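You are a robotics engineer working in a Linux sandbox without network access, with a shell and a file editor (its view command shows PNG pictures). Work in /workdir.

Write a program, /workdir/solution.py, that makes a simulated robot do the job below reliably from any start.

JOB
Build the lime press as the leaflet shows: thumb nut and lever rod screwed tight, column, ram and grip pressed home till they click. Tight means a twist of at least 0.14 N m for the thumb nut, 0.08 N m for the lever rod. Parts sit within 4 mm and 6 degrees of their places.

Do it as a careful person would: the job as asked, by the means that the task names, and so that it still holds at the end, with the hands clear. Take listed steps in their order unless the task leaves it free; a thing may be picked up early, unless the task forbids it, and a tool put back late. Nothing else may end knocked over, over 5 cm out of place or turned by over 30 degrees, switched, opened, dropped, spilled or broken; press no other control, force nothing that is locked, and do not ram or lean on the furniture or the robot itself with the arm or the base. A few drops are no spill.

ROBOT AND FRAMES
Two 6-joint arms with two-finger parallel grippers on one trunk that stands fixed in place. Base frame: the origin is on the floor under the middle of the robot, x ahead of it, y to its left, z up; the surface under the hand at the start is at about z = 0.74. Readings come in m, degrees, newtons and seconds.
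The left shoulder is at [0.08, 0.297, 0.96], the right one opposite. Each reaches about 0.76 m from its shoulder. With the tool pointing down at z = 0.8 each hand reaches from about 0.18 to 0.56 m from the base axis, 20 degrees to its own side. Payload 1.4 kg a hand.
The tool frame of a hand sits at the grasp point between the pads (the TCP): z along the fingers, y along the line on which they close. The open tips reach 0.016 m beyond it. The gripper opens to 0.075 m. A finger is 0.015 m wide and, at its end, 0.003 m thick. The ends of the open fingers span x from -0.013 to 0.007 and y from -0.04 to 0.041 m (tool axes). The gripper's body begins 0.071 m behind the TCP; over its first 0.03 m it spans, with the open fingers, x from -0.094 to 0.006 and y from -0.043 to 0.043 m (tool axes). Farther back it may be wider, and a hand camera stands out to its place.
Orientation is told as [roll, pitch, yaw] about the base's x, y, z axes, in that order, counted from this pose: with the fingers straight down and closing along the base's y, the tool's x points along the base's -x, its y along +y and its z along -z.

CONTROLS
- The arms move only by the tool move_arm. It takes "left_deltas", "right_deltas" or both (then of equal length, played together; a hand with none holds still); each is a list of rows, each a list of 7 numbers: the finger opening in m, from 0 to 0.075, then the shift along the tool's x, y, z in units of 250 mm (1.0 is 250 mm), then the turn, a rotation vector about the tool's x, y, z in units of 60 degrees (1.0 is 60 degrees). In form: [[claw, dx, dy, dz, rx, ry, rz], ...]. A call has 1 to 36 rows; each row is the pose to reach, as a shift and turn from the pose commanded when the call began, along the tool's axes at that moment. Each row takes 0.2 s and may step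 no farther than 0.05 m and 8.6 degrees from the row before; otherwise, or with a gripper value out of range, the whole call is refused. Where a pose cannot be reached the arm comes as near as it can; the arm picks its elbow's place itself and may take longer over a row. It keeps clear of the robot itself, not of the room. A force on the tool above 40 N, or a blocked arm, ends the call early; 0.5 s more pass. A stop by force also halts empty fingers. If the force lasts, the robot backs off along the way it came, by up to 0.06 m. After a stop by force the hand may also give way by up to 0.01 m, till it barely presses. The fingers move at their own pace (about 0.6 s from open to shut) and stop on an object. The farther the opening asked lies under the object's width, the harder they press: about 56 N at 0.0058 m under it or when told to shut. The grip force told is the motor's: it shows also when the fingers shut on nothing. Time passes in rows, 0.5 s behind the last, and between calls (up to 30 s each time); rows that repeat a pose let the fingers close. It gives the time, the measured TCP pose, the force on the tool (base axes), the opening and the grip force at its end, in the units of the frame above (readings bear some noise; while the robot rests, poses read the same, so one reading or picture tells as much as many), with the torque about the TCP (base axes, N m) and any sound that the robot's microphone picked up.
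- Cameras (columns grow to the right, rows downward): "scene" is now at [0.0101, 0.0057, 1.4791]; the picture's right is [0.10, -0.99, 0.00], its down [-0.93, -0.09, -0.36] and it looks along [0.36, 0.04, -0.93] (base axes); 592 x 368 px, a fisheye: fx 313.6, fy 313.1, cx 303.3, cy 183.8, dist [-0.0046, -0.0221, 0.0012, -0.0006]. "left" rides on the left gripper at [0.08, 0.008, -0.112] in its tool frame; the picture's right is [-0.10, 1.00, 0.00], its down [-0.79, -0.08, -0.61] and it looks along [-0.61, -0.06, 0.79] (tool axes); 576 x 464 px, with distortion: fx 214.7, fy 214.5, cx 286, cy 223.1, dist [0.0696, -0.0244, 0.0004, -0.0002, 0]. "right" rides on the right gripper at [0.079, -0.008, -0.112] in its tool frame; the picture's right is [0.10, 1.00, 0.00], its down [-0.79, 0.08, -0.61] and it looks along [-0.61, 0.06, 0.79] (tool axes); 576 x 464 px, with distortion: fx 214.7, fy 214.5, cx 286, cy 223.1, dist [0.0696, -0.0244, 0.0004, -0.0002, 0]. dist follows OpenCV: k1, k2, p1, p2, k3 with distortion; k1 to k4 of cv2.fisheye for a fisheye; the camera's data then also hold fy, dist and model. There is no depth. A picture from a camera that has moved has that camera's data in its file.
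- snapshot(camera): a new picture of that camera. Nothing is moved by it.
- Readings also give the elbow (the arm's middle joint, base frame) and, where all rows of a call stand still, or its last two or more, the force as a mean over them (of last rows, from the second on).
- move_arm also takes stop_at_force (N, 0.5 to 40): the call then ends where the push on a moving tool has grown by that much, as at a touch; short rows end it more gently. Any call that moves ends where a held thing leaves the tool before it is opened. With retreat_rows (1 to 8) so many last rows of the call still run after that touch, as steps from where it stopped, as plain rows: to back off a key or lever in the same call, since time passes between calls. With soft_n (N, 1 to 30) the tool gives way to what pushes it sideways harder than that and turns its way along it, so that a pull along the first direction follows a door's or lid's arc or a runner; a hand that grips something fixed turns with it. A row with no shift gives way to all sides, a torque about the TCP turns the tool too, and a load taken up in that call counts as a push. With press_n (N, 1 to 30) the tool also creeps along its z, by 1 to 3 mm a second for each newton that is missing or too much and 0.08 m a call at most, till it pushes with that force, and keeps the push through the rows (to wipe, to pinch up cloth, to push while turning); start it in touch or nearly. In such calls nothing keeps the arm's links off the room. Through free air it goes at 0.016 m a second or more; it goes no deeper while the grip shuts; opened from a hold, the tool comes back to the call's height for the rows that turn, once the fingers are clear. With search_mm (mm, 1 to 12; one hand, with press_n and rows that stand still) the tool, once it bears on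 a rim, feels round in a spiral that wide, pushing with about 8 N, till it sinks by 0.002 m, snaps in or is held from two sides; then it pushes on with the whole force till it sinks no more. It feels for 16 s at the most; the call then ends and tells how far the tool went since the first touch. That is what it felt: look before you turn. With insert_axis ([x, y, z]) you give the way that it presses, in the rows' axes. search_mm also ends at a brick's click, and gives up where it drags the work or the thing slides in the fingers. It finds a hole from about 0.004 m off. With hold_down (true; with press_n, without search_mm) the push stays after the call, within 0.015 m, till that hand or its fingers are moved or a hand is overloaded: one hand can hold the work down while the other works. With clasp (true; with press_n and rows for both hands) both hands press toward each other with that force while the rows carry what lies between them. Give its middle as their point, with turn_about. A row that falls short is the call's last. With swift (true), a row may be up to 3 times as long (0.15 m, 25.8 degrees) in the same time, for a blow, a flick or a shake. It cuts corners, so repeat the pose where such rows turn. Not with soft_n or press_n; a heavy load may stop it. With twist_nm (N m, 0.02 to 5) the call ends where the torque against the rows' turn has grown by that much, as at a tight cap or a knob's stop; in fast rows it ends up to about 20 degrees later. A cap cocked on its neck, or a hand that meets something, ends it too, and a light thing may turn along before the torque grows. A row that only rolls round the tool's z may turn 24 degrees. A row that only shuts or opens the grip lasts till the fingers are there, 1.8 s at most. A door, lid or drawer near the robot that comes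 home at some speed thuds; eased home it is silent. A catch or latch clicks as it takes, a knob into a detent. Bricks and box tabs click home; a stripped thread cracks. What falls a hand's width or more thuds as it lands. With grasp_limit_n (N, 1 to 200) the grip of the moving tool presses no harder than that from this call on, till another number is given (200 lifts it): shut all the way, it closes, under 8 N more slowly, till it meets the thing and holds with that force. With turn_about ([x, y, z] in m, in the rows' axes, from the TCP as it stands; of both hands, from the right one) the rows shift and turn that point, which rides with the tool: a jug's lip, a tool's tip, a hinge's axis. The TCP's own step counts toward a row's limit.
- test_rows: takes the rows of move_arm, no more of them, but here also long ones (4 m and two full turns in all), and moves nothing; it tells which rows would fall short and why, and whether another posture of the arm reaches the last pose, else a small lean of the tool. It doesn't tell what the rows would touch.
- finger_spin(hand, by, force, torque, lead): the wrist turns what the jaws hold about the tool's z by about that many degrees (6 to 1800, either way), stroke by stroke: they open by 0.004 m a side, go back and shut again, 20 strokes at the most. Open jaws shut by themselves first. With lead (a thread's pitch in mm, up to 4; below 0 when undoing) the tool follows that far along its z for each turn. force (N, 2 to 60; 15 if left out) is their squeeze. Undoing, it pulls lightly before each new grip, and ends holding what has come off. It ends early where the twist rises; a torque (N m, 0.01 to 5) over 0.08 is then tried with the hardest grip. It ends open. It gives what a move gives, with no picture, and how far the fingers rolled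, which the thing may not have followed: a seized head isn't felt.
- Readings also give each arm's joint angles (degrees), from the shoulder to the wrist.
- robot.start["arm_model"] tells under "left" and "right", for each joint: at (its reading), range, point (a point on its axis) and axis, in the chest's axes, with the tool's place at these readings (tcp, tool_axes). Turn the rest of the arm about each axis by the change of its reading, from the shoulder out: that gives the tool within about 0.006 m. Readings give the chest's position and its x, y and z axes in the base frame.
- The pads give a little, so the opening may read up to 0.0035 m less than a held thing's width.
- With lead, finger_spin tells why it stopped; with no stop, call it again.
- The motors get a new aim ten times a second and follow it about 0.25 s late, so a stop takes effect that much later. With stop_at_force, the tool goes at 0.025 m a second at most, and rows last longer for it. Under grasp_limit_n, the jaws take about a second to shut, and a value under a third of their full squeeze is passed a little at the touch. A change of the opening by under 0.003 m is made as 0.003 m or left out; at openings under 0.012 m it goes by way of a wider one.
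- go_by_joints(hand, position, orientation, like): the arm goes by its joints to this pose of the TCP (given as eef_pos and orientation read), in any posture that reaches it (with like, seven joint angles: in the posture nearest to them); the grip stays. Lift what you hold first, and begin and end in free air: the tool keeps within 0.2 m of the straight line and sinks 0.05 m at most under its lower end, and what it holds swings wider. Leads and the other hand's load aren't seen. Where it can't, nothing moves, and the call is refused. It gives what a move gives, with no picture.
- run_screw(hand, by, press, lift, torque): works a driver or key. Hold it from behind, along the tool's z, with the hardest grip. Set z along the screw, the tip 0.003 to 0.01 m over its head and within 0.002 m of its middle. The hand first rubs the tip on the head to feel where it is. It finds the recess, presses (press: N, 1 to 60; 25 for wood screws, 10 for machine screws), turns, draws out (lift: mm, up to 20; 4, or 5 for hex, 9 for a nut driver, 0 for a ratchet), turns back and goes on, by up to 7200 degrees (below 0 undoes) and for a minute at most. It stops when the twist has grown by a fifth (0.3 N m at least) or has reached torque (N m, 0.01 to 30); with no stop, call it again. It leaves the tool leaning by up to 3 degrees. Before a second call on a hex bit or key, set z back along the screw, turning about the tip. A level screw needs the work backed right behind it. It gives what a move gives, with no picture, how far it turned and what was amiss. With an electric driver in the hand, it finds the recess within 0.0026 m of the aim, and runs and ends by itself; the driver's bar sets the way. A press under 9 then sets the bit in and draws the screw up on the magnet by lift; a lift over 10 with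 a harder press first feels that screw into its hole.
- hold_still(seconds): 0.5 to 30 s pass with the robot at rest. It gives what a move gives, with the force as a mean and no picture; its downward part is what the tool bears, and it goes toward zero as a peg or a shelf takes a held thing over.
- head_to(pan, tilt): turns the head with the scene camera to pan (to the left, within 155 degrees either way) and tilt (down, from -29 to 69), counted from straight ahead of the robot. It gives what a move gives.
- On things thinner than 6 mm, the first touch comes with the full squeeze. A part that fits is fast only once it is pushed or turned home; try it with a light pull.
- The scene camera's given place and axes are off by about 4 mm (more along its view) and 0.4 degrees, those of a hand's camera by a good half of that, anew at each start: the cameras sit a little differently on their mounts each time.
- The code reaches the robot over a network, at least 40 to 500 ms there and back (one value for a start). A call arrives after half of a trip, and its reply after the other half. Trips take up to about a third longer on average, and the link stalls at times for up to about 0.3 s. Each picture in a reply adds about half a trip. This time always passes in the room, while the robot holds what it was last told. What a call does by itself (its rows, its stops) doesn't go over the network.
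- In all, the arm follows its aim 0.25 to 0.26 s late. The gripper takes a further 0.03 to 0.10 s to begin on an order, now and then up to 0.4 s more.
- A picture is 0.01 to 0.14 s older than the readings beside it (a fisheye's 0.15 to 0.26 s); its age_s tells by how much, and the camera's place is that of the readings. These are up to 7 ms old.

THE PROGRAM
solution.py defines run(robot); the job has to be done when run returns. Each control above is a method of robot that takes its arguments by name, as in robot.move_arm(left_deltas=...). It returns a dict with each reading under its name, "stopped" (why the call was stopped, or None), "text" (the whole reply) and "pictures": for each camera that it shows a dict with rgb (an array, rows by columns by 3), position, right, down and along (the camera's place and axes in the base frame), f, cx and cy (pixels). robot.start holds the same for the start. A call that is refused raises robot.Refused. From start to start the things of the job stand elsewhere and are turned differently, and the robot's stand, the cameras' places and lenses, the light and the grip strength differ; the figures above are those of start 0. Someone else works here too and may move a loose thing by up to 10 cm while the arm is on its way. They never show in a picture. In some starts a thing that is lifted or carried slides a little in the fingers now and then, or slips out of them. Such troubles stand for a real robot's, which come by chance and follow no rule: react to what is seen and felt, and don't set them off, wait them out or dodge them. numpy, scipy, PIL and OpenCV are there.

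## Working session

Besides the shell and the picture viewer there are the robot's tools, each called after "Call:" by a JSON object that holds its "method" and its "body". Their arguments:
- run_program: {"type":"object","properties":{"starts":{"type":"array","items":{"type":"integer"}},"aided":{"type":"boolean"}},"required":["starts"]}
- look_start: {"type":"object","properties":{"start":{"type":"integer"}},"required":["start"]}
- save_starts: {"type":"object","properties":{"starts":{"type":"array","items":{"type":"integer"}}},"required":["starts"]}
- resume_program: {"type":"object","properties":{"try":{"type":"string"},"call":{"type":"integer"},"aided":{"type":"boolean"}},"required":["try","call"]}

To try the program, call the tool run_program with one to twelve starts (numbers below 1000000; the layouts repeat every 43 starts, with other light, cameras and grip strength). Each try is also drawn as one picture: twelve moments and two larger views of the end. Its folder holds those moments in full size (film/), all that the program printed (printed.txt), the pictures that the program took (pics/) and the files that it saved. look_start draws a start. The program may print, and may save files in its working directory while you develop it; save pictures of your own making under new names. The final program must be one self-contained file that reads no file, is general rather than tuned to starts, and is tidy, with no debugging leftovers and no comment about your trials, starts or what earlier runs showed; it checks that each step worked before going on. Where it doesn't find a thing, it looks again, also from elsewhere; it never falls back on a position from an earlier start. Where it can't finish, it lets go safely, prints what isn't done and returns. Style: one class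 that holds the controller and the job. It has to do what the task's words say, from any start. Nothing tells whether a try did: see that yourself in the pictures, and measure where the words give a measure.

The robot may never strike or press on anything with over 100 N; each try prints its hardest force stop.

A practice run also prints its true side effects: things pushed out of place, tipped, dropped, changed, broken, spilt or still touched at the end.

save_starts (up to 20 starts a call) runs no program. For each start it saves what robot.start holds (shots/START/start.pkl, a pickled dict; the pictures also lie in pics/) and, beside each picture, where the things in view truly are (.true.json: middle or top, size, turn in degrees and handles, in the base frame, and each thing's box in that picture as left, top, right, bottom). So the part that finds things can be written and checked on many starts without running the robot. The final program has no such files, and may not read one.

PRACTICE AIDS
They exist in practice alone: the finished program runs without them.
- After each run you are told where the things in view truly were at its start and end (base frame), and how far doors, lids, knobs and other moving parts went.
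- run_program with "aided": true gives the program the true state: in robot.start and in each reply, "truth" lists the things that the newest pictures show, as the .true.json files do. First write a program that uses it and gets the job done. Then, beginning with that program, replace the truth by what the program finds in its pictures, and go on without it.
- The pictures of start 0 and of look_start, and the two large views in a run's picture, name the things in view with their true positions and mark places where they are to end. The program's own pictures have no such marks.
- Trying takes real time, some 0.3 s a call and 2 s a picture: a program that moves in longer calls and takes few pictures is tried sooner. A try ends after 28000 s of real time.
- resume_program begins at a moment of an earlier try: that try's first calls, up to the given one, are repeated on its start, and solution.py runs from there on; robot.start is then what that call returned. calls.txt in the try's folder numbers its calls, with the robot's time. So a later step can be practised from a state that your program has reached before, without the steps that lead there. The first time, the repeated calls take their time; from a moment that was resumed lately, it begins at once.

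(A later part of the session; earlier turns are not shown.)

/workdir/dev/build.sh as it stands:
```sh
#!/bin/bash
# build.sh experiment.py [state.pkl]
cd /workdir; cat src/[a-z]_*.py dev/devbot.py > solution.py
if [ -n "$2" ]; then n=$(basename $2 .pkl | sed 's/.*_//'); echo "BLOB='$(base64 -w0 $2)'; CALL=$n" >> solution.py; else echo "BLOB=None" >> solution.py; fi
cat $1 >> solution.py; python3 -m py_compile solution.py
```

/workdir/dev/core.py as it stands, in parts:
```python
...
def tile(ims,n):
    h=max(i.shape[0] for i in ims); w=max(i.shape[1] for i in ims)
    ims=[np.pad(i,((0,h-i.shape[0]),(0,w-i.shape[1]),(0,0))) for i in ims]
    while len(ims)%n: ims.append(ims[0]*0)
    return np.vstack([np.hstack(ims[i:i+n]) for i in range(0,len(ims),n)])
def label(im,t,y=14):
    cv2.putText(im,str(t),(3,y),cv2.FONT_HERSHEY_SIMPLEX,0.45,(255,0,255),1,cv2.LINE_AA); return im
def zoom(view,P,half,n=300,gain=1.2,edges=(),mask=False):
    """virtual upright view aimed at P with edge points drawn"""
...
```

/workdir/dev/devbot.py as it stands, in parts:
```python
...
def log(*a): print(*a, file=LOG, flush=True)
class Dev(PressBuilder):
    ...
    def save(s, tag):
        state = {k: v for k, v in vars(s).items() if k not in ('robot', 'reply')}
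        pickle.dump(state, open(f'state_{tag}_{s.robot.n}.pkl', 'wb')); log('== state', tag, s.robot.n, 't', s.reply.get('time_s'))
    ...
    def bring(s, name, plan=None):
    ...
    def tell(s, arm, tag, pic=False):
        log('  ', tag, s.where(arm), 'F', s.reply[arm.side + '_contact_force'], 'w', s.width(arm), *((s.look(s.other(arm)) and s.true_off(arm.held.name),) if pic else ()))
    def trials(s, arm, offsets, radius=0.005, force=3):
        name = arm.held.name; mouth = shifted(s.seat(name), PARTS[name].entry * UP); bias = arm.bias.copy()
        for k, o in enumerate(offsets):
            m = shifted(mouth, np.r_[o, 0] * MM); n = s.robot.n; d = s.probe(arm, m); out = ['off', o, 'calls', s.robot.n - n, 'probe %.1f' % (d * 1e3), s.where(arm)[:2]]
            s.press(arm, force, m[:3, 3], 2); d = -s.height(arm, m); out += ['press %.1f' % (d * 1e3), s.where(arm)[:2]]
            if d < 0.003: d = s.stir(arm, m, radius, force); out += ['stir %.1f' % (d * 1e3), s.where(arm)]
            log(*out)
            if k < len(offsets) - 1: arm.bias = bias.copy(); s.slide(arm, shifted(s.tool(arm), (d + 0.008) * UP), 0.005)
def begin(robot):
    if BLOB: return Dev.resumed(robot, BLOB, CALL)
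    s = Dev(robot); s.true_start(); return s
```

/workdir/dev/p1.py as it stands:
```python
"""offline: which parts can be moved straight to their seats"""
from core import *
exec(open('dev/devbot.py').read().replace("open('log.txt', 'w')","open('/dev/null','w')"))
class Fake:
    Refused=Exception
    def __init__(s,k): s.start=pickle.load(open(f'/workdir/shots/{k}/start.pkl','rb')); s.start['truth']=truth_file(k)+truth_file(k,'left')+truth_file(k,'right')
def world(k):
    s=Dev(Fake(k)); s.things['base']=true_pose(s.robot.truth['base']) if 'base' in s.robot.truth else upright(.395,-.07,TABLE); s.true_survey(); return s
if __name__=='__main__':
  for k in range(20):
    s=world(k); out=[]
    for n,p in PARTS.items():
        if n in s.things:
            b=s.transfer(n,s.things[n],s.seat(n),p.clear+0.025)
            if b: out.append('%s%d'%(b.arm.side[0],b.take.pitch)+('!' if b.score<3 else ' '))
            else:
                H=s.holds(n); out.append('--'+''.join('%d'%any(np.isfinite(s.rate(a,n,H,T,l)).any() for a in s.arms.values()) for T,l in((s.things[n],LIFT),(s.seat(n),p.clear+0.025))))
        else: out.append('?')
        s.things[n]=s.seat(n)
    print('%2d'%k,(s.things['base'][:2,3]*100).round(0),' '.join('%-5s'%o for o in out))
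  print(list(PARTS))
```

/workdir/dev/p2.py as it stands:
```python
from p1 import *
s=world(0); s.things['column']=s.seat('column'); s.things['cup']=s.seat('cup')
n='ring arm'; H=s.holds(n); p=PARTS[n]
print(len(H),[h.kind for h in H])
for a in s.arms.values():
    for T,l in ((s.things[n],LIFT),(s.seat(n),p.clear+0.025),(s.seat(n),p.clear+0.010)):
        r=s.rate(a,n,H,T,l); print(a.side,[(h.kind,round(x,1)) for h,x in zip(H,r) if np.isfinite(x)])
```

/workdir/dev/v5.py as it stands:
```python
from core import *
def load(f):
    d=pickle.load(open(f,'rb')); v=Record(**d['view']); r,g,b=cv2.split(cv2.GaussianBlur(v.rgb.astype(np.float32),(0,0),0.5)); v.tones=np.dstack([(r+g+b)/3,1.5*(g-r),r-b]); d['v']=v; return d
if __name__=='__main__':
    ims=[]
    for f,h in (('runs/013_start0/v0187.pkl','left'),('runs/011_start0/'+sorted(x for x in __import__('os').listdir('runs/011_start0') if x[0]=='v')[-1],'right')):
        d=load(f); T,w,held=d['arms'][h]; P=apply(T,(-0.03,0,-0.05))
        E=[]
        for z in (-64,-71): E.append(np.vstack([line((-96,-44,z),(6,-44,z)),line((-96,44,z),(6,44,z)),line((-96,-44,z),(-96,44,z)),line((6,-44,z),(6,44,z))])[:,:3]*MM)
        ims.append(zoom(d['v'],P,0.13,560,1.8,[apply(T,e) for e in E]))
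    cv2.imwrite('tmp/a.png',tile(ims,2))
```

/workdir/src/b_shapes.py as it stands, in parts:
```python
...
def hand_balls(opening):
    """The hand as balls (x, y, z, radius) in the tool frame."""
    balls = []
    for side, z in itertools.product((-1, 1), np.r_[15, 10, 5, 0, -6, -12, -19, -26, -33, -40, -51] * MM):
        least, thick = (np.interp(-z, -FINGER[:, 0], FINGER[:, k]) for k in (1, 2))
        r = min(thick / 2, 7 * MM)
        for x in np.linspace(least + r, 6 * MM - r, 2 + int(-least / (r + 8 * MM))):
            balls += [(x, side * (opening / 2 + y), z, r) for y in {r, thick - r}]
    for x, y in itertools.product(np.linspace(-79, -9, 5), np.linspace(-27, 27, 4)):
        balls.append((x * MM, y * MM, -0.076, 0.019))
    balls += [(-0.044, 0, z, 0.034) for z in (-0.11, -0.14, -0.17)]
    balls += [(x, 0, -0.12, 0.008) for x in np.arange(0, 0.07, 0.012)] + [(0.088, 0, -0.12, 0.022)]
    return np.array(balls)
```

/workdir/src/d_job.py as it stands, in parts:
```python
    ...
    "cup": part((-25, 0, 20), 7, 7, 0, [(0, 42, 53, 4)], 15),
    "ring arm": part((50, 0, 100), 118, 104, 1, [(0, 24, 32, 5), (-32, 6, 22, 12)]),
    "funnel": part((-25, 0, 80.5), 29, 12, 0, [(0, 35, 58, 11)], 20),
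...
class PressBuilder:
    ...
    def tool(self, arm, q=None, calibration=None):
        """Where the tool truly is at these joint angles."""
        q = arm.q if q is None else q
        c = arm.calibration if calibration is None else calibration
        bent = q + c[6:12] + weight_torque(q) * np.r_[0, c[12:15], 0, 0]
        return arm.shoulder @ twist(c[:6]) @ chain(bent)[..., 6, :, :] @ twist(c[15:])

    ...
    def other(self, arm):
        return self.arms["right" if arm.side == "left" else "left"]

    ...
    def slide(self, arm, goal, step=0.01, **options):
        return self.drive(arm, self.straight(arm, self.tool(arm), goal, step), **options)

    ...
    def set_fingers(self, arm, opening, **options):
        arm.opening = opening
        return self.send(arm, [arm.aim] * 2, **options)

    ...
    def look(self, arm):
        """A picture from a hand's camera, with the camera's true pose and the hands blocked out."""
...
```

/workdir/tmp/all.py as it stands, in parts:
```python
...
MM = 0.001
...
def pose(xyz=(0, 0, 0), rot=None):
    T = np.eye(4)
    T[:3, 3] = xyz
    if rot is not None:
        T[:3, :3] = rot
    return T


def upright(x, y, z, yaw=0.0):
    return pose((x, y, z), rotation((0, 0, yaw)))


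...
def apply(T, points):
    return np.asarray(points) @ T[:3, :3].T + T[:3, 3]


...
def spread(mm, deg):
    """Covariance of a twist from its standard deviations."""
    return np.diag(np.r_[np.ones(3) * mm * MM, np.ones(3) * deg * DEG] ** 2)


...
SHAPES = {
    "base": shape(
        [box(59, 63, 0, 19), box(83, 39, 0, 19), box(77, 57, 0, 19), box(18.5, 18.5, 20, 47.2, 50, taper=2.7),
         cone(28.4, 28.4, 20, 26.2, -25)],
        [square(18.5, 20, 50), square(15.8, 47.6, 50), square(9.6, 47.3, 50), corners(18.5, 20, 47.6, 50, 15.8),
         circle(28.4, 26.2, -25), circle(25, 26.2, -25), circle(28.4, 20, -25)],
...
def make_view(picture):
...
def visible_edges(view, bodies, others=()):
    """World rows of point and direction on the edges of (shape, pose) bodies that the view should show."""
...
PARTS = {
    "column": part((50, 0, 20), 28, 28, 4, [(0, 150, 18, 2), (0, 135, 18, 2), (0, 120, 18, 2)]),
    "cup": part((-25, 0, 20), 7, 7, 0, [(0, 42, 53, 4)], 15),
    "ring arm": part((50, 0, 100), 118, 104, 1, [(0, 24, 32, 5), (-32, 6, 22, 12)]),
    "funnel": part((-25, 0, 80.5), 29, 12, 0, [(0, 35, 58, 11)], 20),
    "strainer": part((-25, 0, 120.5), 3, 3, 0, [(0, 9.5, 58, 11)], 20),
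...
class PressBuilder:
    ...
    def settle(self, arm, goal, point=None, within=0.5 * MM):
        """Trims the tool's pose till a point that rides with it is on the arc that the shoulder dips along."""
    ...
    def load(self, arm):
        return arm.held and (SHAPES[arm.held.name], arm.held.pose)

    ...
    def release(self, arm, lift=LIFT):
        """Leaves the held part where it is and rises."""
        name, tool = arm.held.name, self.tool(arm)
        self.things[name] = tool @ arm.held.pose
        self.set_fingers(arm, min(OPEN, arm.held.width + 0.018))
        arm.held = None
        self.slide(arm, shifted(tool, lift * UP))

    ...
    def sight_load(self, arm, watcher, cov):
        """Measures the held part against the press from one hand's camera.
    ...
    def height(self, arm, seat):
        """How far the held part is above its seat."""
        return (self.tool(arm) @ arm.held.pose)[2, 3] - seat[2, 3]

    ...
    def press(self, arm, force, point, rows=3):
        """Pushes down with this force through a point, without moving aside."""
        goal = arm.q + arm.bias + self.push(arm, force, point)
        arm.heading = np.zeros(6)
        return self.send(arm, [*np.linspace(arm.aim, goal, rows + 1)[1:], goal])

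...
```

View /workdir/tmp/a.png

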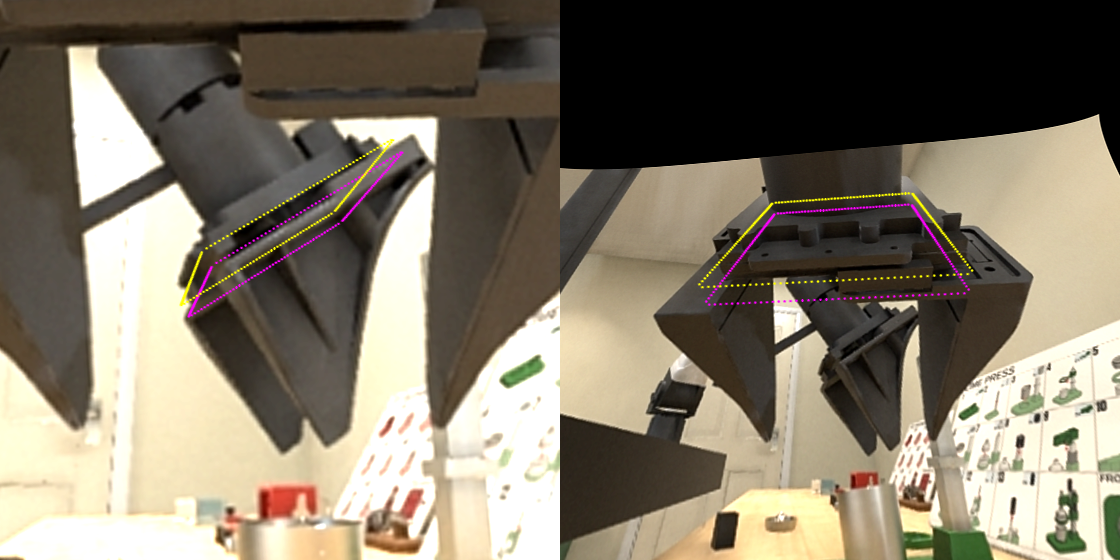

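```bash
cd /workdir && export OMP_NUM_THREADS=1 && python3 - <<'EOF'
import re
p='src/b_shapes.py'; s=open(p).read()
s=s.replace("balls.append((x * MM, y * MM, -0.076, 0.019))","balls.append((x * MM, y * MM, -0.081, 0.019))"); open(p,'w').write(s)
p='src/d_job.py'; s=open(p).read()
s=s.replace("[(0, 24, 32, 5), (-32, 6, 22, 12)]","[(0, 23, 32, 13), (-32, 6, 22, 12)]"); open(p,'w').write(s)
EOF
python3 dev/p2.py | sed 's/np.float64//g' | cut -c1-500
cat > dev/x5.py <<'EOF'
def run(robot):
    s = begin(robot); s.built = ['column', 'cup']; s.things['cup'] = s.seat('cup'); s.things['column'] = s.seat('column')
    arm, seat, at = s.bring('ring arm'); s.slide(arm, at(0.112), 0.005); s.save('ringhover')
    r, cov = s.sight_load(arm, arm, spread(0.7, 0.5)); s.sight_load(arm, s.other(arm), cov)
    s.trials(arm, [(0, 0), (1, 0), (0, 1), (-2, 0), (0, -2), (3, 0), (0, 0)])
    s.tell(arm, 'in', True)
    for h in (80, 55, 30, 10, 0):
        s.slide(arm, at(h * MM), 0.005); s.tell(arm, 'down %d' % h, h == 0)
    s.press(arm, 4, seat[:3, 3]); s.tell(arm, 'pressed', True); s.press(arm, 0, seat[:3, 3]); s.tell(arm, 'eased')
    s.set_fingers(arm, 0.052); s.things['ring arm'] = seat; arm.held = None; s.slide(arm, s.tool(arm) @ pose((0, 0, -0.06)))
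    s.look(s.other(arm)); s.look(arm); log(s.robot.truth['ring arm']); s.built.append('ring arm'); s.save('ring')
EOF
dev/build.sh dev/x5.py runs/013_start0/state_cup_187.pkl
```

```text
40 [(0, 0, 0), (0, 0, 90), (0, 0, 180), (0, 0, 270), (0, 15, 0), (0, 15, 90), (0, 15, 180), (0, 15, 270), (0, 25, 0), (0, 25, 90), (0, 25, 180), (0, 25, 270), (0, 35, 0), (0, 35, 90), (0, 35, 180), (0, 35, 270), (0, 45, 0), (0, 45, 90), (0, 45, 180), (0, 45, 270), (0, 55, 0), (0, 55, 90), (0, 55, 180), (0, 55, 270), (0, 65, 0), (0, 65, 90), (0, 65, 180), (0, 65, 270), (0, 78, 0), (0, 78, 90), (0, 78, 180), (0, 78, 270), (0, 90, 0), (0, 90, 90), (0, 90, 180), (0, 90, 270), (1, 0, 180), (1, 15, 18
left [((0, 0, 90), (0.9)), ((0, 0, 180), (1.7)), ((0, 0, 270), (1.7)), ((0, 15, 180), (1.9)), ((0, 15, 270), (1.9)), ((0, 25, 180), (2.0)), ((0, 25, 270), (2.0)), ((0, 35, 180), (1.9)), ((0, 35, 270), (1.9)), ((0, 45, 180), (1.2)), ((0, 45, 270), (1.8)), ((1, 0, 180), (1.3))]
left [((0, 45, 0), (1.1)), ((0, 45, 270), (1.1)), ((0, 55, 0), (1.5)), ((0, 55, 270), (1.5)), ((0, 65, 0), (1.4)), ((0, 65, 270), (1.4)), ((0, 78, 0), (1.2)), ((0, 78, 270), (1.2)), ((0, 90, 270), (0.6))]
left [((0, 45, 0), (1.1)), ((0, 45, 270), (1.1)), ((0, 55, 0), (1.5)), ((0, 55, 270), (1.5)), ((0, 65, 0), (1.4)), ((0, 65, 270), (1.4)), ((0, 78, 0), (1.2)), ((0, 78, 270), (1.2)), ((0, 90, 270), (0.6))]
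right [((0, 35, 270), (1.5)), ((0, 45, 270), (1.8))]
right [((0, 45, 0), (1.1)), ((0, 45, 90), (1.0)), ((0, 55, 0), (1.5)), ((0, 55, 90), (1.5)), ((0, 65, 0), (1.4)), ((0, 65, 90), (1.4)), ((0, 78, 0), (1.2)), ((0, 78, 90), (0.3))]
right [((0, 45, 0), (1.1)), ((0, 45, 90), (1.1)), ((0, 55, 0), (1.5)), ((0, 55, 90), (1.5)), ((0, 65, 0), (1.4)), ((0, 65, 90), (1.4)), ((0, 78, 0), (1.2)), ((0, 78, 90), (0.3))]
```

Call:
{"method": "resume_program", "body": {"try": "runs/013_start0", "call": 187, "aided": true}}

```text
start 0: the program ran to its end; ended at 551 s after 98 calls; force stops 0; side effects: none; picture: runs/015_start0/film.png
truly, at the start (base frame, m): juice cup middle [0.267, 0.058, 0.767], turned -174.0 degrees; ring arm middle [0.465, 0.171, 0.757], turned 47.0 degrees; funnel middle [0.46, -0.33, 0.784], turned -94.0 degrees; strainer cone middle [0.299, 0.305, 0.752], turned 76.0 degrees; pressing dome middle [0.222, -0.294, 0.76], turned 103.0 degrees; spacer sleeve middle [0.22, 0.182, 0.759], turned 22.0 degrees; gear head middle [0.452, 0.318, 0.756], turned -138.0 degrees; square column middle [0.464, -0.264, 0.853], turned -94.0 degrees; thumb nut middle [0.434, -0.185, 0.749], turned -33.0 degrees; ram middle [0.456, -0.384, 0.797], turned -94.0 degrees; lever rod middle [0.453, -0.424, 0.803], turned -94.0 degrees; lever grip middle [0.305, -0.304, 0.752], turned -88.0 degrees; parts holder middle [0.459, -0.336, 0.767], turned -94.0 degrees; crank middle [0.449, 0.518, 0.762], turned -82.0 degrees; leaflet middle [0.681, 0.079, 0.873], turned -86.0 degrees; steel comb middle [0.549, 0.503, 0.781], turned -90.0 degrees
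truly, at the end (base frame, m): juice cup middle [0.37, -0.07, 0.787], turned -90.0 degrees; ring arm middle [0.399, -0.07, 0.856], turned -90.0 degrees; funnel middle [0.458, -0.33, 0.784], turned -93.0 degrees; strainer cone middle [0.299, 0.305, 0.752], turned 76.0 degrees; pressing dome middle [0.222, -0.294, 0.76], turned 103.0 degrees; spacer sleeve middle [0.22, 0.182, 0.759], turned 22.0 degrees; gear head middle [0.452, 0.318, 0.756], turned -138.0 degrees; square column middle [0.445, -0.07, 0.859], turned -90.0 degrees; ram middle [0.455, -0.384, 0.797], turned -93.0 degrees; lever rod middle [0.453, -0.424, 0.803], turned -93.0 degrees; lever grip middle [0.305, -0.304, 0.752], turned -88.0 degrees; press base middle [0.395, -0.07, 0.764], turned -90.0 degrees; leaflet middle [0.681, 0.079, 0.873], turned -86.0 degrees; parts holder middle [0.457, -0.336, 0.767], turned -93.0 degrees
```

```bash
cd /workdir; cut -c1-260 runs/015_start0/log.txt; tail -5 runs/015_start0/printed.txt
```

```text
--- ring arm left (0, 45, 270) score 3.5
 part 190 ring arm True [ 1.2 -1.8 -0.  -0.   0.   0.5]
 width 0.0316 33.9 bias [-0.12 -0.07 -0.61  0.19 -0.2  -0.27]
 press 199 left share 0.49 291 [ 0.09 -1.53  0.01 -0.33 -0.02  0.03]
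 load 199 left share 0.48 340 moved(tool) [ 0.2 -0.2 -0.6  0.6 -0.2  0.2] sd [0.5 0.3 0.8 0.3 0.2 0.3] est [ -3.    1.9 121.3   0.5   0.9  -0.3] true (array([ -2.,   2., 120.,   0.]), 1)
 press 201 right share 0.73 140 [ 0.48  0.28  0.16  0.19 -0.03  0.01]
 load 201 right share 0.56 316 moved(tool) [-0.  -0.1  0.  -0.2  0.  -0.1] sd [0.3 0.2 0.4 0.2 0.2 0.2] est [ -3.3   1.9 121.    0.6   0.9  -0.2] true (array([ -2.,   1., 120.,   0.]), 1)
== state ringhover 202 t 428.5
 press 203 left share 0.49 329 [ 0.06 -1.81 -0.31 -0.37 -0.04 -0.03]
 load 203 left share 0.49 340 moved(tool) [ 0.1  0.2 -0.2  0.3 -0.  -0. ] sd [0.4 0.3 0.6 0.3 0.2 0.2] est [ -1.    1.7 108.5   0.7   0.4   0.1] true (array([  0.,   1., 107.,   0.]), 1)
 press 204 right share 0.70 122 [ 0.48  0.21  0.17  0.15 -0.04  0.01]
 load 204 right share 0.63 320 moved(tool) [-0.1 -0.1  0.2 -0.2  0.  -0.1] sd [0.3 0.2 0.3 0.2 0.2 0.2] est [ -1.1   1.6 108.4   0.7   0.4   0.3] true (array([  0.,   1., 107.,   0.]), 1)
off (0, 0) calls 8 probe 0.3 [ 2.1 -1.4] press 4.8 [0.3 1.3]
off (1, 0) calls 7 probe 0.5 [-1.   0.8] press 2.6 [-2.3  3.9] stir 10.6 [ 0.1  2.5 93.4  1.1  0.5  0.4]
off (0, 1) calls 3 probe 0.9 [0.2 1.4] press 3.0 [-1.5  3.7] stir 8.4 [-0.3  2.4 95.6  1.   0.5  0.1]
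off (-2, 0) calls 7 probe 0.3 [-0.2 -0.3] press 3.9 [-0.8  2.7]
off (0, -2) calls 4 probe 3.7 [-1.7 -1.3] press 8.0 [-1.3  1.4]
off (3, 0) calls 11 probe 0.3 [ 3.4 -1. ] press 3.6 [1.5 1.6]
off (0, 0) calls 11 probe -2.2 [ 1.5 -0.9] press 2.1 [-2.2  3.3] stir 7.3 [-1.4  1.  96.7  0.8  0.6 -0. ]
   in [-1.4  1.  96.7  0.8  0.6 -0. ] F [1.1, -0.8, -0.9] w 0.0316 (array([ 0.,  0., 96.,  0.]), 1)
   down 80 [-0.1  0.3 85.8  0.1  0.1 -0.1] F [4.4, -2.9, 0.6] w 0.0316
   down 55 [-0.5 -0.1 62.5 -0.1  0.  -0.1] F [3.8, -1.2, 1.9] w 0.0316
   down 30 [-0.4 -0.1 37.2 -0.3 -0.1  0. ] F [0.6, 1.0, 0.8] w 0.0316
   down 10 [-0.6 -0.1 16.4  0.   0.2 -0. ] F [0.4, 1.3, 0.8] w 0.0316
   down 0 [-0.4  0.1  6.1  0.1  0.3 -0.1] F [1.3, 0.2, 0.3] w 0.0316 (array([0., 0., 6., 0.]), 0)
   pressed [-0.9  1.4  3.9  0.5  0.4  0. ] F [-1.4, 0.3, -0.5] w 0.0316 (array([0., 0., 4., 0.]), 0)
   eased [-0.4  0.8  5.4  0.4  0.3 -0.1] F [-2.5, 0.1, -0.8] w 0.0316
{'name': 'ring arm', 'centre': [0.399, -0.07, 0.856], 'size': [0.066, 0.124, 0.034], 'yaw': -90.0, 'tilt': 1, 'foot_top_z': [0.838, 0.875], 'n': 285}
== state ring 285 t 549.5
```

```bash
cd /workdir && ls runs/003_start0/*.pkl runs/004_start0/*.pkl runs/002_start0/ | tr '\n' ' '; sed -n 1,30p dev/m_parts.py | cut -c1-200; python3 - <<'EOF'
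import json
T=json.load(open('/workdir/shots/0/pics/000_scene.true.json')); 
for t in [v for v in T.values() if isinstance(v,list)][0]: print(t['name'],t['size'],t['foot_top_z'])
EOF
```

```text
runs/003_start0/base0.pkl runs/003_start0/base1.pkl runs/003_start0/base2.pkl runs/003_start0/base3.pkl runs/003_start0/dome0.pkl runs/003_start0/dome1.pkl runs/003_start0/gear0.pkl runs/003_start0/gear1.pkl runs/003_start0/gear2.pkl runs/003_start0/gear3.pkl runs/003_start0/grip0.pkl runs/003_start0/grip1.pkl runs/003_start0/hold1.pkl runs/003_start0/hold2.pkl runs/003_start0/hold3.pkl runs/003_start0/hold4.pkl runs/003_start0/hold5.pkl runs/003_start0/juice0.pkl runs/003_start0/juice1.pkl runs/003_start0/nut1.pkl runs/003_start0/ring0.pkl runs/003_start0/ring1.pkl runs/003_start0/ring2.pkl runs/003_start0/ring3.pkl runs/003_start0/scene.pkl runs/003_start0/spacer0.pkl runs/003_start0/spacer1.pkl runs/003_start0/strainer0.pkl runs/003_start0/strainer1.pkl runs/004_start0/hold1.pkl runs/004_start0/hold1b.pkl runs/004_start0/hold2.pkl runs/004_start0/hold3.pkl runs/004_start0/hold4.pkl runs/004_start0/hold5.pkl runs/004_start0/leaf0.pkl runs/004_start0/leaf1.pkl runs/004_start0/leaf2.pkl runs/004_start0/leaf3.pkl runs/004_start0/leaf4.pkl runs/004_start0/leaf5.pkl runs/004_start0/leaf6.pkl runs/004_start0/leaf7.pkl runs/004_start0/leaf8.pkl runs/004_start0/log.pkl  runs/002_start0/: calls.txt film film.png l0.pkl l1.pkl l10.pkl l11.pkl l12.pkl l2.pkl l3.pkl l4.pkl l5.pkl l6.pkl l7.pkl l8.pkl l9.pkl pics printed.txt solution.py from metro import *
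import pickle
def ring(d):
    b=d['b']; h=d['h']; w=d['w']; ro=d['ro']; t=d['t']; a=np.degrees(np.arcsin(w/ro)); xe=-75+np.sqrt(ro*ro-w*w)
    E=[rect(0,0,b,b,h,n=10),rect(0,0,b,b,0,n=10),rect(0,0,d['hole'],d['hole'],h,n=8),corners(0,0,b,b,0,h,n=10),circle(-75,0,ro,t,a,360-a,n=60),circle(-75,0,ro,0,a,360-a,n=60),circle(-75,0,d['ri'],t,n=
    E+=[line((xe,s*w,z),(-b,s*w,z),8) for s in(-1,1) for z in(0,d['tw'])]
    return dict(edges=np.vstack(E),solids=[box(0,0,b,b,0,h),box(-30,0,16,w,0,t)],round=[cone(-75,0,ro,ro,0,t)])
def head(d):
    b=d['b']; h=d['h']; w=d['w']; r=d['r']; t=d['t']; sx,sy=d['sx'],d['sy']; a=np.degrees(np.arcsin(min(w/r,1))); xe=-75+np.sqrt(max(r*r-w*w,0)); p=d['p']
    E=[rect(0,0,b,b,h,n=10),rect(0,0,b,b,0,n=10),rect(0,0,d['hole'],d['hole'],h,n=8),corners(0,0,b,b,0,h,n=10),circle(-75,0,r,d['tr'],a,360-a,n=30),circle(-75,0,r,0,a,360-a,n=30),circle(-75,0,d['ri'],
    E+=[line((xe,s*w,z),(-b,s*w,z),16) for s in(-1,1) for z in(d['z0'],t)]
    E+=[circle(sx,sy,d['sr'],d['sh'],n=30),circle(sx,sy,d['si'],d['sh']-1,n=20),rect(sx,sy,p,p,d['p0'],n=8),rect(sx,sy,p,p,d['p1'],n=8)]
    return dict(edges=np.vstack(E),solids=[box(0,0,b,b,0,h),box(-45,0,30,w,d['z0'],t),box(sx,sy,p,p,d['p0'],d['p1'])],round=[cone(-75,0,r,r,0,d['tr']),cone(sx,sy,d['sr'],d['sr'],d['p1'],d['sh'])])
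def place(c,yaw,off): 
    R=rz(yaw+90); return pose(np.array([c[0],c[1],0.74])-R@np.array([*off,0])*MM,R)
if __name__=='__main__':
    ims=[]
    pics=[viz.load(f'runs/003_start0/ring{i}.pkl') for i in range(4)]
    T0=place((0.465,0.171),47,(-46,0)); dims=dict(b=16,h=34,hole=9.8,w=10,ro=33,ri=26,t=10,tw=10)
    d,C,obs=run(ring,dims,['b','hole','w','ro','ri','t','tw','h'],pics,T0)
    ims+=[draw(ring,d,p,c,(-45,0,15),70,400,1.7) for p,c in zip(pics,C)]
    for p,c in zip(pics,C): print(err(p,c,T0))
    pics=[viz.load(f'runs/003_start0/gear{i}.pkl') for i in range(4)]
    T0=place((0.452,0.318),-138,(-36,-11)); dims=dict(b=16,h=32,hole=9.8,w=11,r=13,ri=5,t=32,tr=32,z0=2,sx=-40,sy=-26,sr=10.5,si=4.5,sh=30,p=12,p0=3,p1=11)
    d,C,obs=run(head,dims,[k for k in dims if k!='h'],pics,T0,Ws=(8,6,4,3,2,2,2))
    ims+=[draw(head,d,p,c,(-36,-10,15),65,400,1.7) for p,c in zip(pics,C)]
    for p,c in zip(pics,C): print(err(p,c,T0))
    cv2.imwrite('tmp/a.png',viz.tile(ims,4))
juice cup [0.054, 0.054, 0.054] [0.74, 0.794]
ring arm [0.066, 0.124, 0.034] [0.74, 0.774]
funnel [0.058, 0.058, 0.04] [0.764, 0.804]
strainer cone [0.058, 0.058, 0.025] [0.74, 0.765]
pressing dome [0.046, 0.046, 0.04] [0.74, 0.78]
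spacer sleeve [0.026, 0.026, 0.038] [0.74, 0.778]
gear head [0.054, 0.104, 0.032] [0.74, 0.772]
square column [0.026, 0.026, 0.198] [0.754, 0.952]
thumb nut [0.028, 0.028, 0.018] [0.74, 0.757]
ram [0.018, 0.018, 0.086] [0.754, 0.84]
lever rod [0.016, 0.016, 0.098] [0.754, 0.852]
lever grip [0.025, 0.025, 0.054] [0.738, 0.765]
parts holder [0.216, 0.072, 0.054] [0.74, 0.794]
crank [0.075, 0.02, 0.044] [0.74, 0.784]
leaflet [0.42, 0.193, 0.265] [0.74, 1.005]
steel comb [0.083, 0.014, 0.054] [0.754, 0.808]
```

```bash
cd /workdir && export OMP_NUM_THREADS=1 && python3 - <<'EOF'
import pickle
for f in ('runs/003_start0/strainer0.pkl','runs/004_start0/leaf0.pkl'):
    d=pickle.load(open(f,'rb')); print(type(d), list(d.keys()) if isinstance(d,dict) else len(d))
EOF
cat > dev/v6.py <<'EOF'
from core import *
def old(f):
    d=pickle.load(open(f,'rb'))
    if 'pictures' in d: d=list(d['pictures'].values())[0]
    return make_view(d)
if __name__=='__main__':
    ims=[]
    for f,P in (('003_start0/strainer0',(.299,.305,.752)),('003_start0/strainer1',(.299,.305,.752)),('003_start0/dome0',(.222,-.294,.76)),('003_start0/dome1',(.222,-.294,.76)),('003_start0/grip0',(.305,-.304,.752)),('003_start0/grip1',(.305,-.304,.752)),('003_start0/nut1',(.434,-.185,.749)),('003_start0/juice0',(.267,.058,.767))):
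        ims.append(label(zoom(old(f'runs/{f}.pkl'),np.array(P),0.05,380,1.4),f))
    cv2.imwrite('tmp/a.png',tile(ims,4))
    ims=[old(f'runs/004_start0/leaf{k}.pkl').rgb[...,::-1] for k in range(9)]
    cv2.imwrite('tmp/b.png',tile(ims,3))
EOF
python3 dev/v6.py
```

```text
<class 'dict'> ['stopped', 'text', 'taken', 'truth', 'pictures']
<class 'dict'> ['stopped', 'text', 'taken', 'truth', 'pictures', 'read']
```

View /workdir/tmp/a.png

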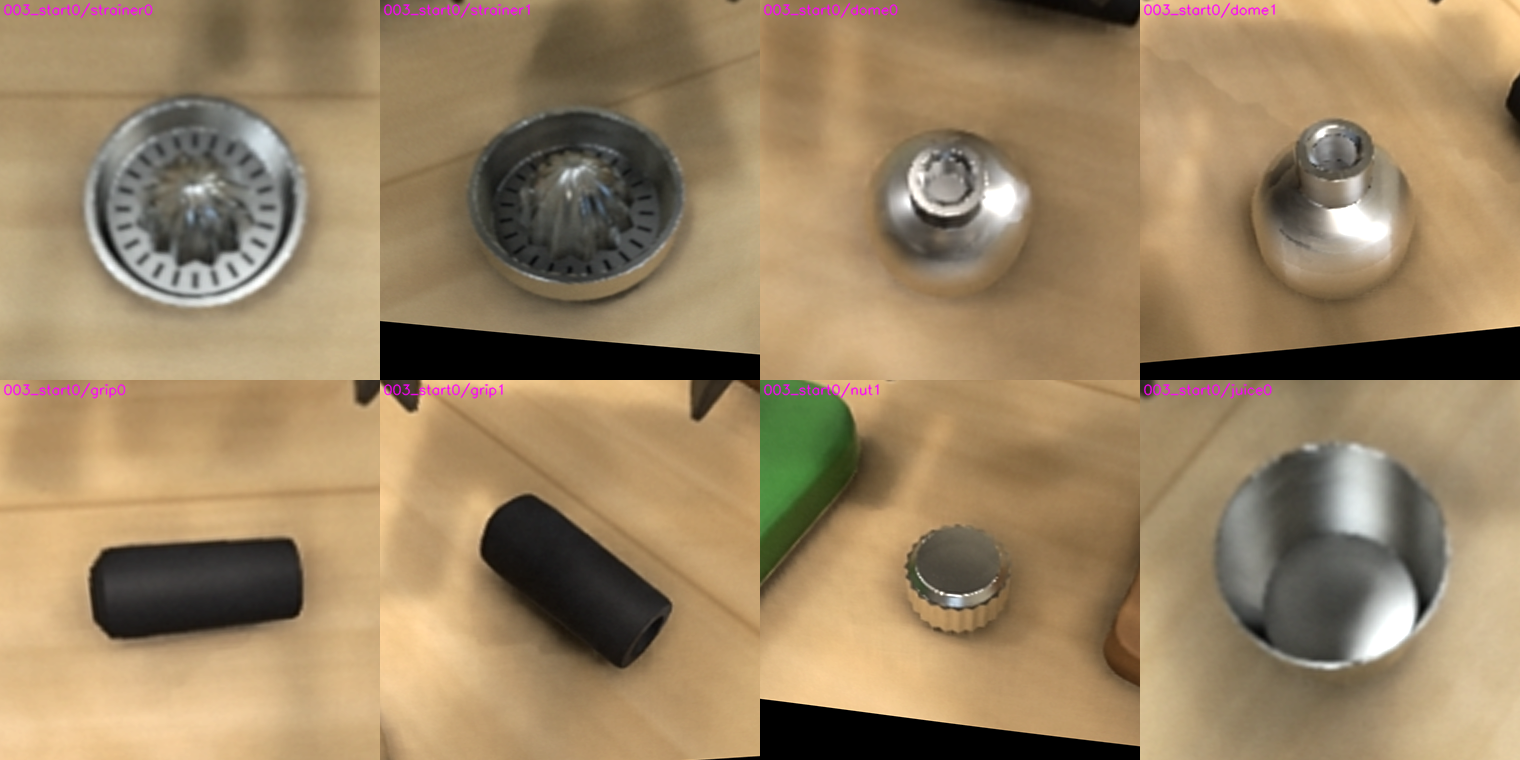

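View /workdir/tmp/b.png

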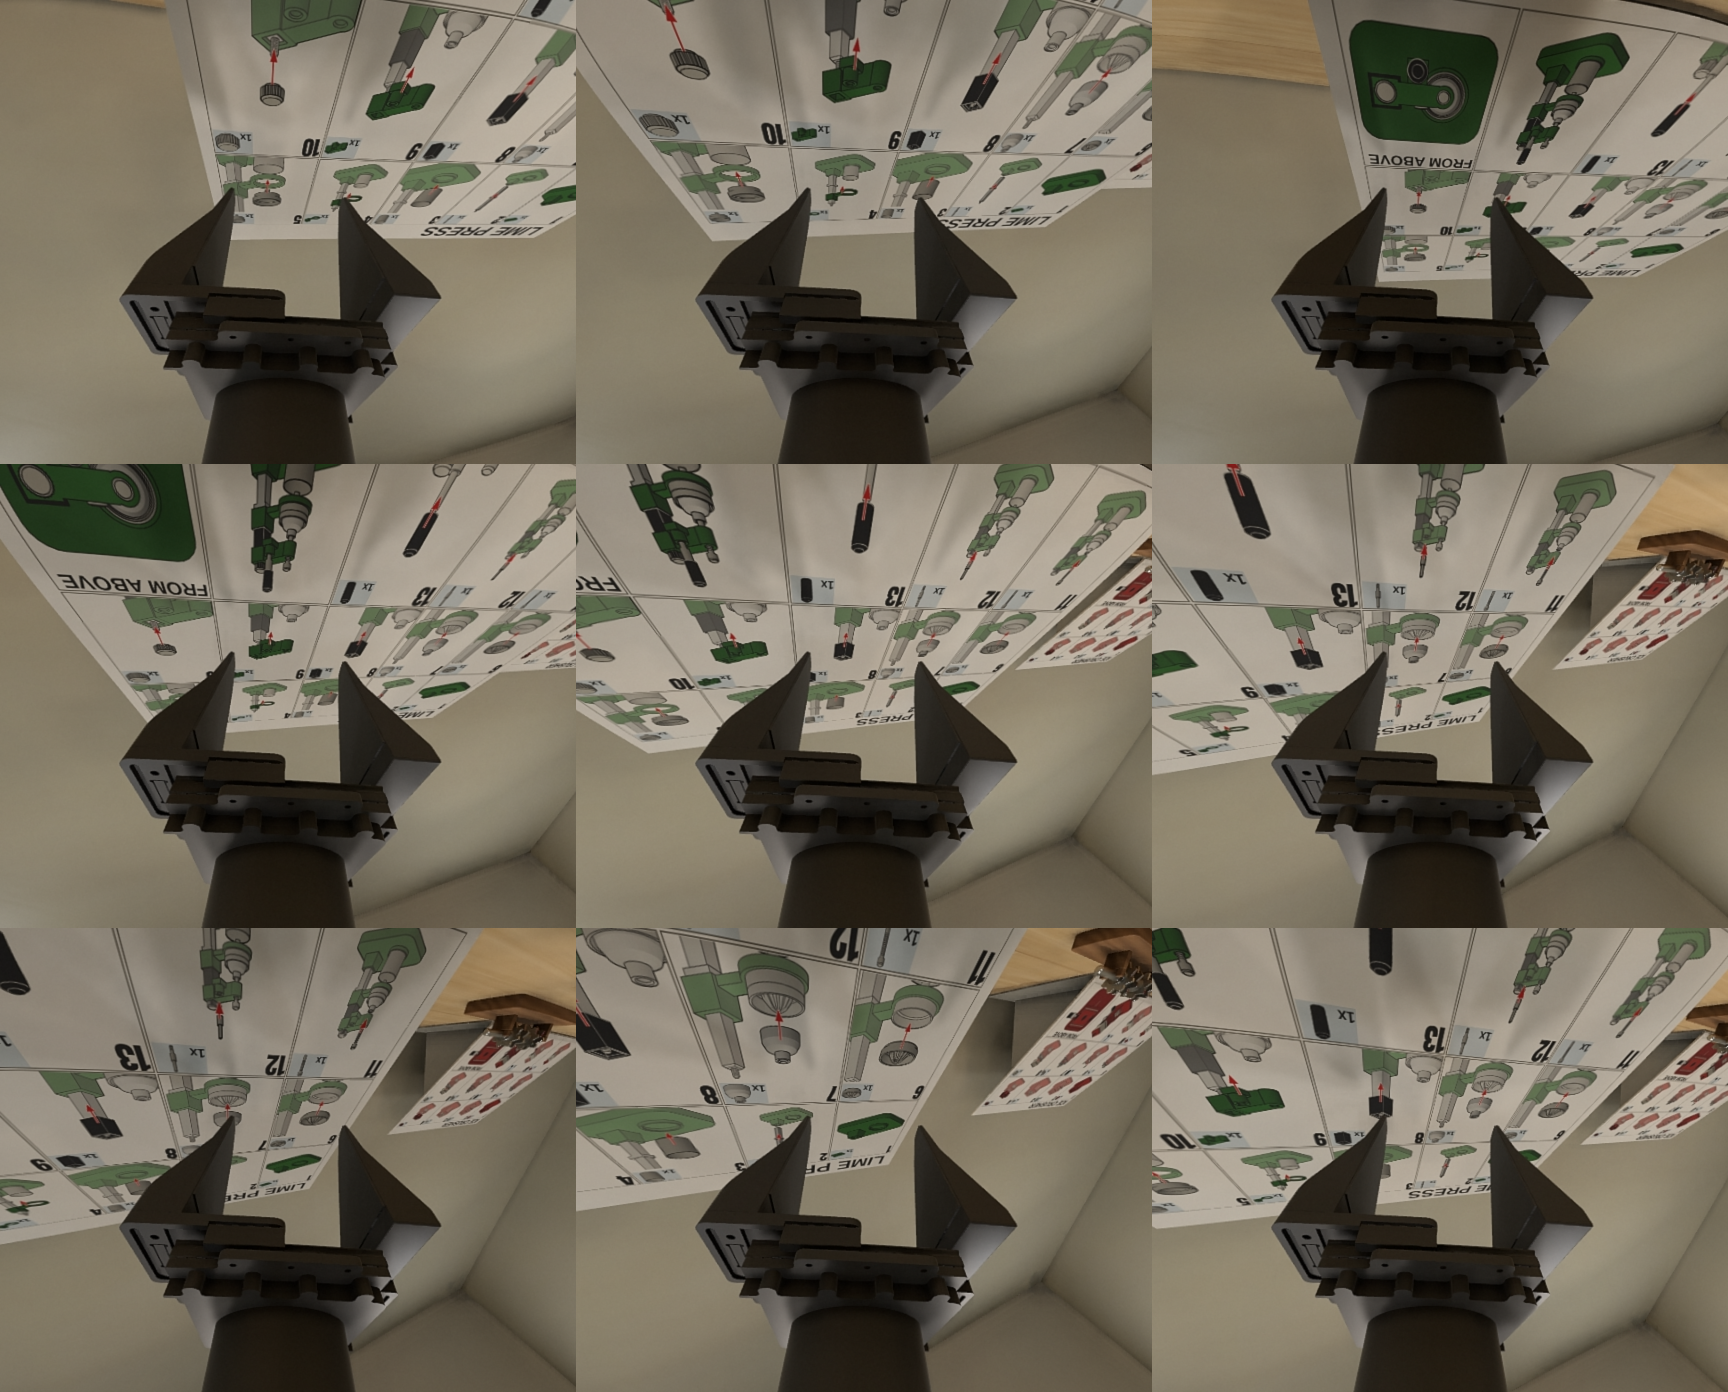

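```bash
cd /workdir && cat > dev/x6.py <<'EOF'
def run(robot):
    s = begin(robot)
    for name, hs in (('funnel', (20, 10, 4, 0, -4)), ('strainer', (0, -4, -8, -12)), ('dome', (12, 6, 0, -6, -10))):
        arm, seat, at = s.bring(name); s.save(name + 'hover')
        s.slide(arm, at(hs[0] * MM + 0.003), 0.005); s.settle(arm, at(hs[0] * MM + 0.003), seat[:3, 3])
        for h in hs:
            s.slide(arm, at(h * MM), 0.003); s.tell(arm, 'down %d' % h, True)
            if s.height(arm, seat) > (h + 5) * MM: break
        s.release(arm, 0.04); s.look(arm); s.look(s.other(arm)); t = s.robot.truth[name]; log(t)
        s.things[name] = upright(*seat[:2, 3], t['foot_top_z'][0]); s.built.append(name); s.save(name)
        if name == 'strainer': PARTS['dome'].seat[2, 3] = t['foot_top_z'][0] - 0.76 + 0.0225
EOF
dev/build.sh dev/x6.py runs/015_start0/state_ring_285.pkl
```

```text
(no output)
```

Call:
{"method": "resume_program", "body": {"try": "runs/015_start0", "call": 285, "aided": true}}

```text
start 0: the program ran to its end; ended at 739 s after 104 calls; force stops 0; side effects: none; picture: runs/016_start0/film.png
truly, at the start (base frame, m): juice cup middle [0.267, 0.058, 0.767], turned -174.0 degrees; ring arm middle [0.465, 0.171, 0.757], turned 47.0 degrees; funnel middle [0.46, -0.33, 0.784], turned -94.0 degrees; strainer cone middle [0.299, 0.305, 0.752], turned 76.0 degrees; pressing dome middle [0.222, -0.294, 0.76], turned 103.0 degrees; spacer sleeve middle [0.22, 0.182, 0.759], turned 22.0 degrees; gear head middle [0.452, 0.318, 0.756], turned -138.0 degrees; square column middle [0.464, -0.264, 0.853], turned -94.0 degrees; thumb nut middle [0.434, -0.185, 0.749], turned -33.0 degrees; ram middle [0.456, -0.384, 0.797], turned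 -94.0 degrees; lever rod middle [0.453, -0.424, 0.803], turned -94.0 degrees; lever grip middle [0.305, -0.304, 0.752], turned -88.0 degrees; parts holder middle [0.459, -0.336, 0.767], turned -94.0 degrees; crank middle [0.449, 0.518, 0.762], turned -82.0 degrees; leaflet middle [0.681, 0.079, 0.873], turned -86.0 degrees; steel comb middle [0.549, 0.503, 0.781], turned -90.0 degrees
truly, at the end (base frame, m): juice cup middle [0.37, -0.07, 0.787], turned -90.0 degrees; ring arm middle [0.399, -0.07, 0.856], turned -90.0 degrees; funnel middle [0.37, -0.069, 0.841], turned -3.0 degrees; strainer cone middle [0.37, -0.069, 0.867], turned 0.0 degrees; pressing dome middle [0.371, -0.069, 0.878], turned 105.0 degrees; spacer sleeve middle [0.22, 0.182, 0.759], turned 22.0 degrees; gear head middle [0.452, 0.318, 0.756], turned -138.0 degrees; square column middle [0.445, -0.07, 0.859], turned -90.0 degrees; thumb nut middle [0.434, -0.185, 0.749], turned -33.0 degrees; ram middle [0.455, -0.384, 0.797], turned -93.0 degrees; lever rod middle [0.453, -0.424, 0.803], turned -93.0 degrees; lever grip middle [0.305, -0.304, 0.752], turned -88.0 degrees; press base middle [0.395, -0.07, 0.764], turned -90.0 degrees; parts holder middle [0.457, -0.336, 0.767], turned -93.0 degrees; leaflet middle [0.681, 0.079, 0.873], turned -86.0 degrees
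```

```bash
cd /workdir; cut -c1-240 runs/016_start0/log.txt; tail -5 runs/016_start0/printed.txt
```

```text
--- funnel right (0, 25, 0) score 4.5
 part 288 funnel True [ 1.  -2.  -0.1  0.2 -0.  -0. ]
 width 0.0558 16.4 bias [-0.16  0.06 -0.47  0.22 -0.24 -0.36]
 press 303 right share 0.55 320 [ 0.27 -0.22 -0.5   0.09 -0.23 -0.06]
 load 303 right share 0.53 131 moved(tool) [ 0.2  0.4  0.7 -0.   1.3 -0.1] sd [0.3 0.2 0.6 0.4 0.3 0.5] est [-0.   0.5 36.4 -0.2  1.6  0.3] true (array([ 0. ,  0. , 36.5, 91. ]), 1)
 press 305 left share 0.44 363 [ 0.11 -1.29  0.73 -0.08 -0.21 -0.06]
 load 305 left share 0.38 176 moved(tool) [ 0.5 -0.1 -1.3  0.  -0.1 -0. ] sd [0.2 0.2 0.3 0.3 0.2 0.5] est [-1.   0.1 37.2 -0.3  1.5  0.3] true (array([ 0. ,  0. , 36.5, 91. ]), 1)
== state funnelhover 305 t 595.2
   down 20 [ 1.   0.8 21.1  0.2 -0.2  0.2] F [2.4, 1.4, -0.1] w 0.0558 (array([ 2. ,  1. , 20.5, 91. ]), 1)
   down 10 [ 1.   0.6 11.6  0.2 -0.3  0.1] F [0.8, 0.3, 1.3] w 0.0558 (array([ 2. ,  1. , 10.5, 91. ]), 1)
   down 4 [ 0.9  1.  10.8  0.2 -0.3  0.2] F [-1.1, -1.3, 5.7] w 0.0558 (array([ 2. ,  1. ,  9.5, 91. ]), 2)
{'name': 'funnel', 'centre': [0.37, -0.069, 0.841], 'size': [0.058, 0.058, 0.04], 'yaw': -1.0, 'tilt': 1, 'foot_top_z': [0.82, 0.861], 'n': 318}
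== state funnel 318 t 609.7
--- strainer left (0, 25, 0) score 4.9
 part 322 strainer True [ 0.9 -7.1 -0.2  0.  -0.   0. ]
 width 0.0558 16.1 bias [ 0.3   2.16 -0.17 -2.2  -0.24 -0.05]
 press 338 left share 0.48 312 [-0.56  0.39 -0.75 -0.07 -0.08 -0.02]
 load 338 left share 0.44 119 moved(tool) [-0.7 -0.3  0.3 -0.5  0.8  0.2] sd [0.3 0.2 0.6 0.4 0.4 0.5] est [ 6.8 -5.4  1.4 -0.   0.3  0. ] true (array([ 3. , -5. , -1.5, 90. ]), 3)
 press 340 right share 0.51 352 [ 0.    0.47  0.47 -0.01 -0.    0.05]
 load 340 right share 0.25 120 moved(tool) [ 0.1 -0.1  0.2 -0.2 -0.3  0.1] sd [0.2 0.2 0.3 0.3 0.3 0.5] est [ 6.8 -5.5  1.6  0.1 -0.1  0. ] true (array([ 3. , -5. , -1.5, 90. ]), 3)
== state strainerhover 340 t 662.1
   down 0 [ 1.3 -0.1 -0.1 -0.1 -0.4  0.1] F [2.5, -1.2, 2.3] w 0.0556 (array([-2. ,  0. , -3.5, 90. ]), 4)
   down -4 [ 1.  -0.4 -0.4 -0.2 -0.3  0.1] F [1.1, -0.6, 2.4] w 0.0556 (array([-2. ,  0. , -3.5, 90. ]), 4)
   down -8 [ 0.9 -0.4 -1.2 -0.2 -0.3  0. ] F [1.6, -1.0, 5.0] w 0.0556 (array([-2. ,  0. , -3.5, 90. ]), 4)
{'name': 'strainer cone', 'centre': [0.37, -0.069, 0.867], 'size': [0.058, 0.058, 0.025], 'yaw': -1.0, 'tilt': 1, 'foot_top_z': [0.854, 0.88], 'n': 360}
== state strainer 360 t 683.7
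--- dome right (0, 25, 0) score 5.0
 part 363 dome True [-0.2  0.7  0.  -0.   0.   0. ]
 width 0.0181 34.0 bias [ 0.05 -0.06 -0.37  0.36  0.05  0.02]
 press 372 right share 0.46 356 [-0.46  0.81 -0.2   0.    0.13  0.07]
 load 372 right share 0.52 91 moved(tool) [ 0.  -0.1  0.9  0.1 -1.5  0. ] sd [0.5 0.3 0.7 0.4 0.6 0.5] est [-1.7  1.3 30.6  1.2  0.4 -0.2] true (array([  -2. ,    1. ,   30.5, -165. ]), 1)
 press 374 left share 0.38 421 [ 0.97  0.19  0.52  0.03 -0.06  0.05]
 load 374 left share 0.44 66 moved(tool) [ 0.   0.  -0.1 -0.   0.1 -0. ] sd [0.3 0.3 0.3 0.4 0.5 0.5] est [-1.3  1.4 30.6  1.1  0.4 -0.2] true (array([  -2. ,    1. ,   30.5, -165. ]), 1)
== state domehover 374 t 720.7
   down 12 [ 1.7 -0.9 11.2 -0.1 -0.4 -0.2] F [-0.2, 0.7, 1.3] w 0.0181 (array([   1. ,    0. ,   11.5, -165. ]), 2)
   down 6 [ 0.9  0.1  6.7  0.1 -0.3 -0. ] F [-0.5, -1.6, 0.2] w 0.0181 (array([   1. ,    0. ,    6.5, -165. ]), 1)
   down 0 [ 1.2  0.2  1.3  0.1 -0.3 -0. ] F [0.8, -0.7, 1.1] w 0.0181 (array([   1. ,    0. ,    1.5, -165. ]), 1)
   down -6 [ 2.3  1.   0.9  0.2 -0.5 -0. ] F [-0.1, -1.2, 5.0] w 0.0181 (array([   1. ,    1. ,    1.5, -165. ]), 1)
{'name': 'pressing dome', 'centre': [0.371, -0.069, 0.878], 'size': [0.046, 0.046, 0.04], 'yaw': 105.0, 'tilt': 1, 'foot_top_z': [0.857, 0.898], 'n': 389}
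== state dome 389 t 737.4
```

```bash
cd /workdir && export OMP_NUM_THREADS=1
cat > dev/v7.py <<'EOF'
from v5 import *
def show(run,n,name,half=0.05,size=380,gain=1.5,draw=True):
    d=load(f'runs/{run}_start0/v{n:04d}.pkl'); v=d['v']
    T=d['things'].get(name)
    for h,(tool,w,held) in d['arms'].items():
        if held and held['name']==name: T=tool@held['pose']
    E=visible_edges(v,[(SHAPES[name],T)],[(SHAPES[k],P) for k,P in d['things'].items() if k!=name])
    return label(zoom(v,apply(T,SHAPES[name].middle),half,size,gain,[E] if draw else []),f'{run} {n} {name}')
if __name__=='__main__':
    a=sys.argv[1:]; draw=a[0]!='-'; a=a[0 if draw else 1:]
    cv2.imwrite('tmp/a.png',tile([show(x.split(':')[0],int(x.split(':')[1]),x.split(':')[2].replace('_',' '),*map(float,x.split(':')[3:]),draw=draw) for x in a],4))
EOF
ls runs/016_start0/ | tr '\n' ' '; python3 dev/v7.py 016:303:funnel 016:305:funnel 016:322:strainer 016:338:strainer 016:340:strainer 016:372:dome 016:374:dome 016:389:dome
```

```text
calls.txt film film.png log.txt pics printed.txt solution.py state_dome_389.pkl state_domehover_374.pkl state_funnel_318.pkl state_funnelhover_305.pkl state_strainer_360.pkl state_strainerhover_340.pkl v0288.pkl v0303.pkl v0305.pkl v0310.pkl v0312.pkl v0314.pkl v0317.pkl v0318.pkl v0322.pkl v0338.pkl v0340.pkl v0352.pkl v0354.pkl v0356.pkl v0359.pkl v0360.pkl v0363.pkl v0372.pkl v0374.pkl v0379.pkl v0381.pkl v0383.pkl v0385.pkl v0388.pkl v0389.pkl 
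```

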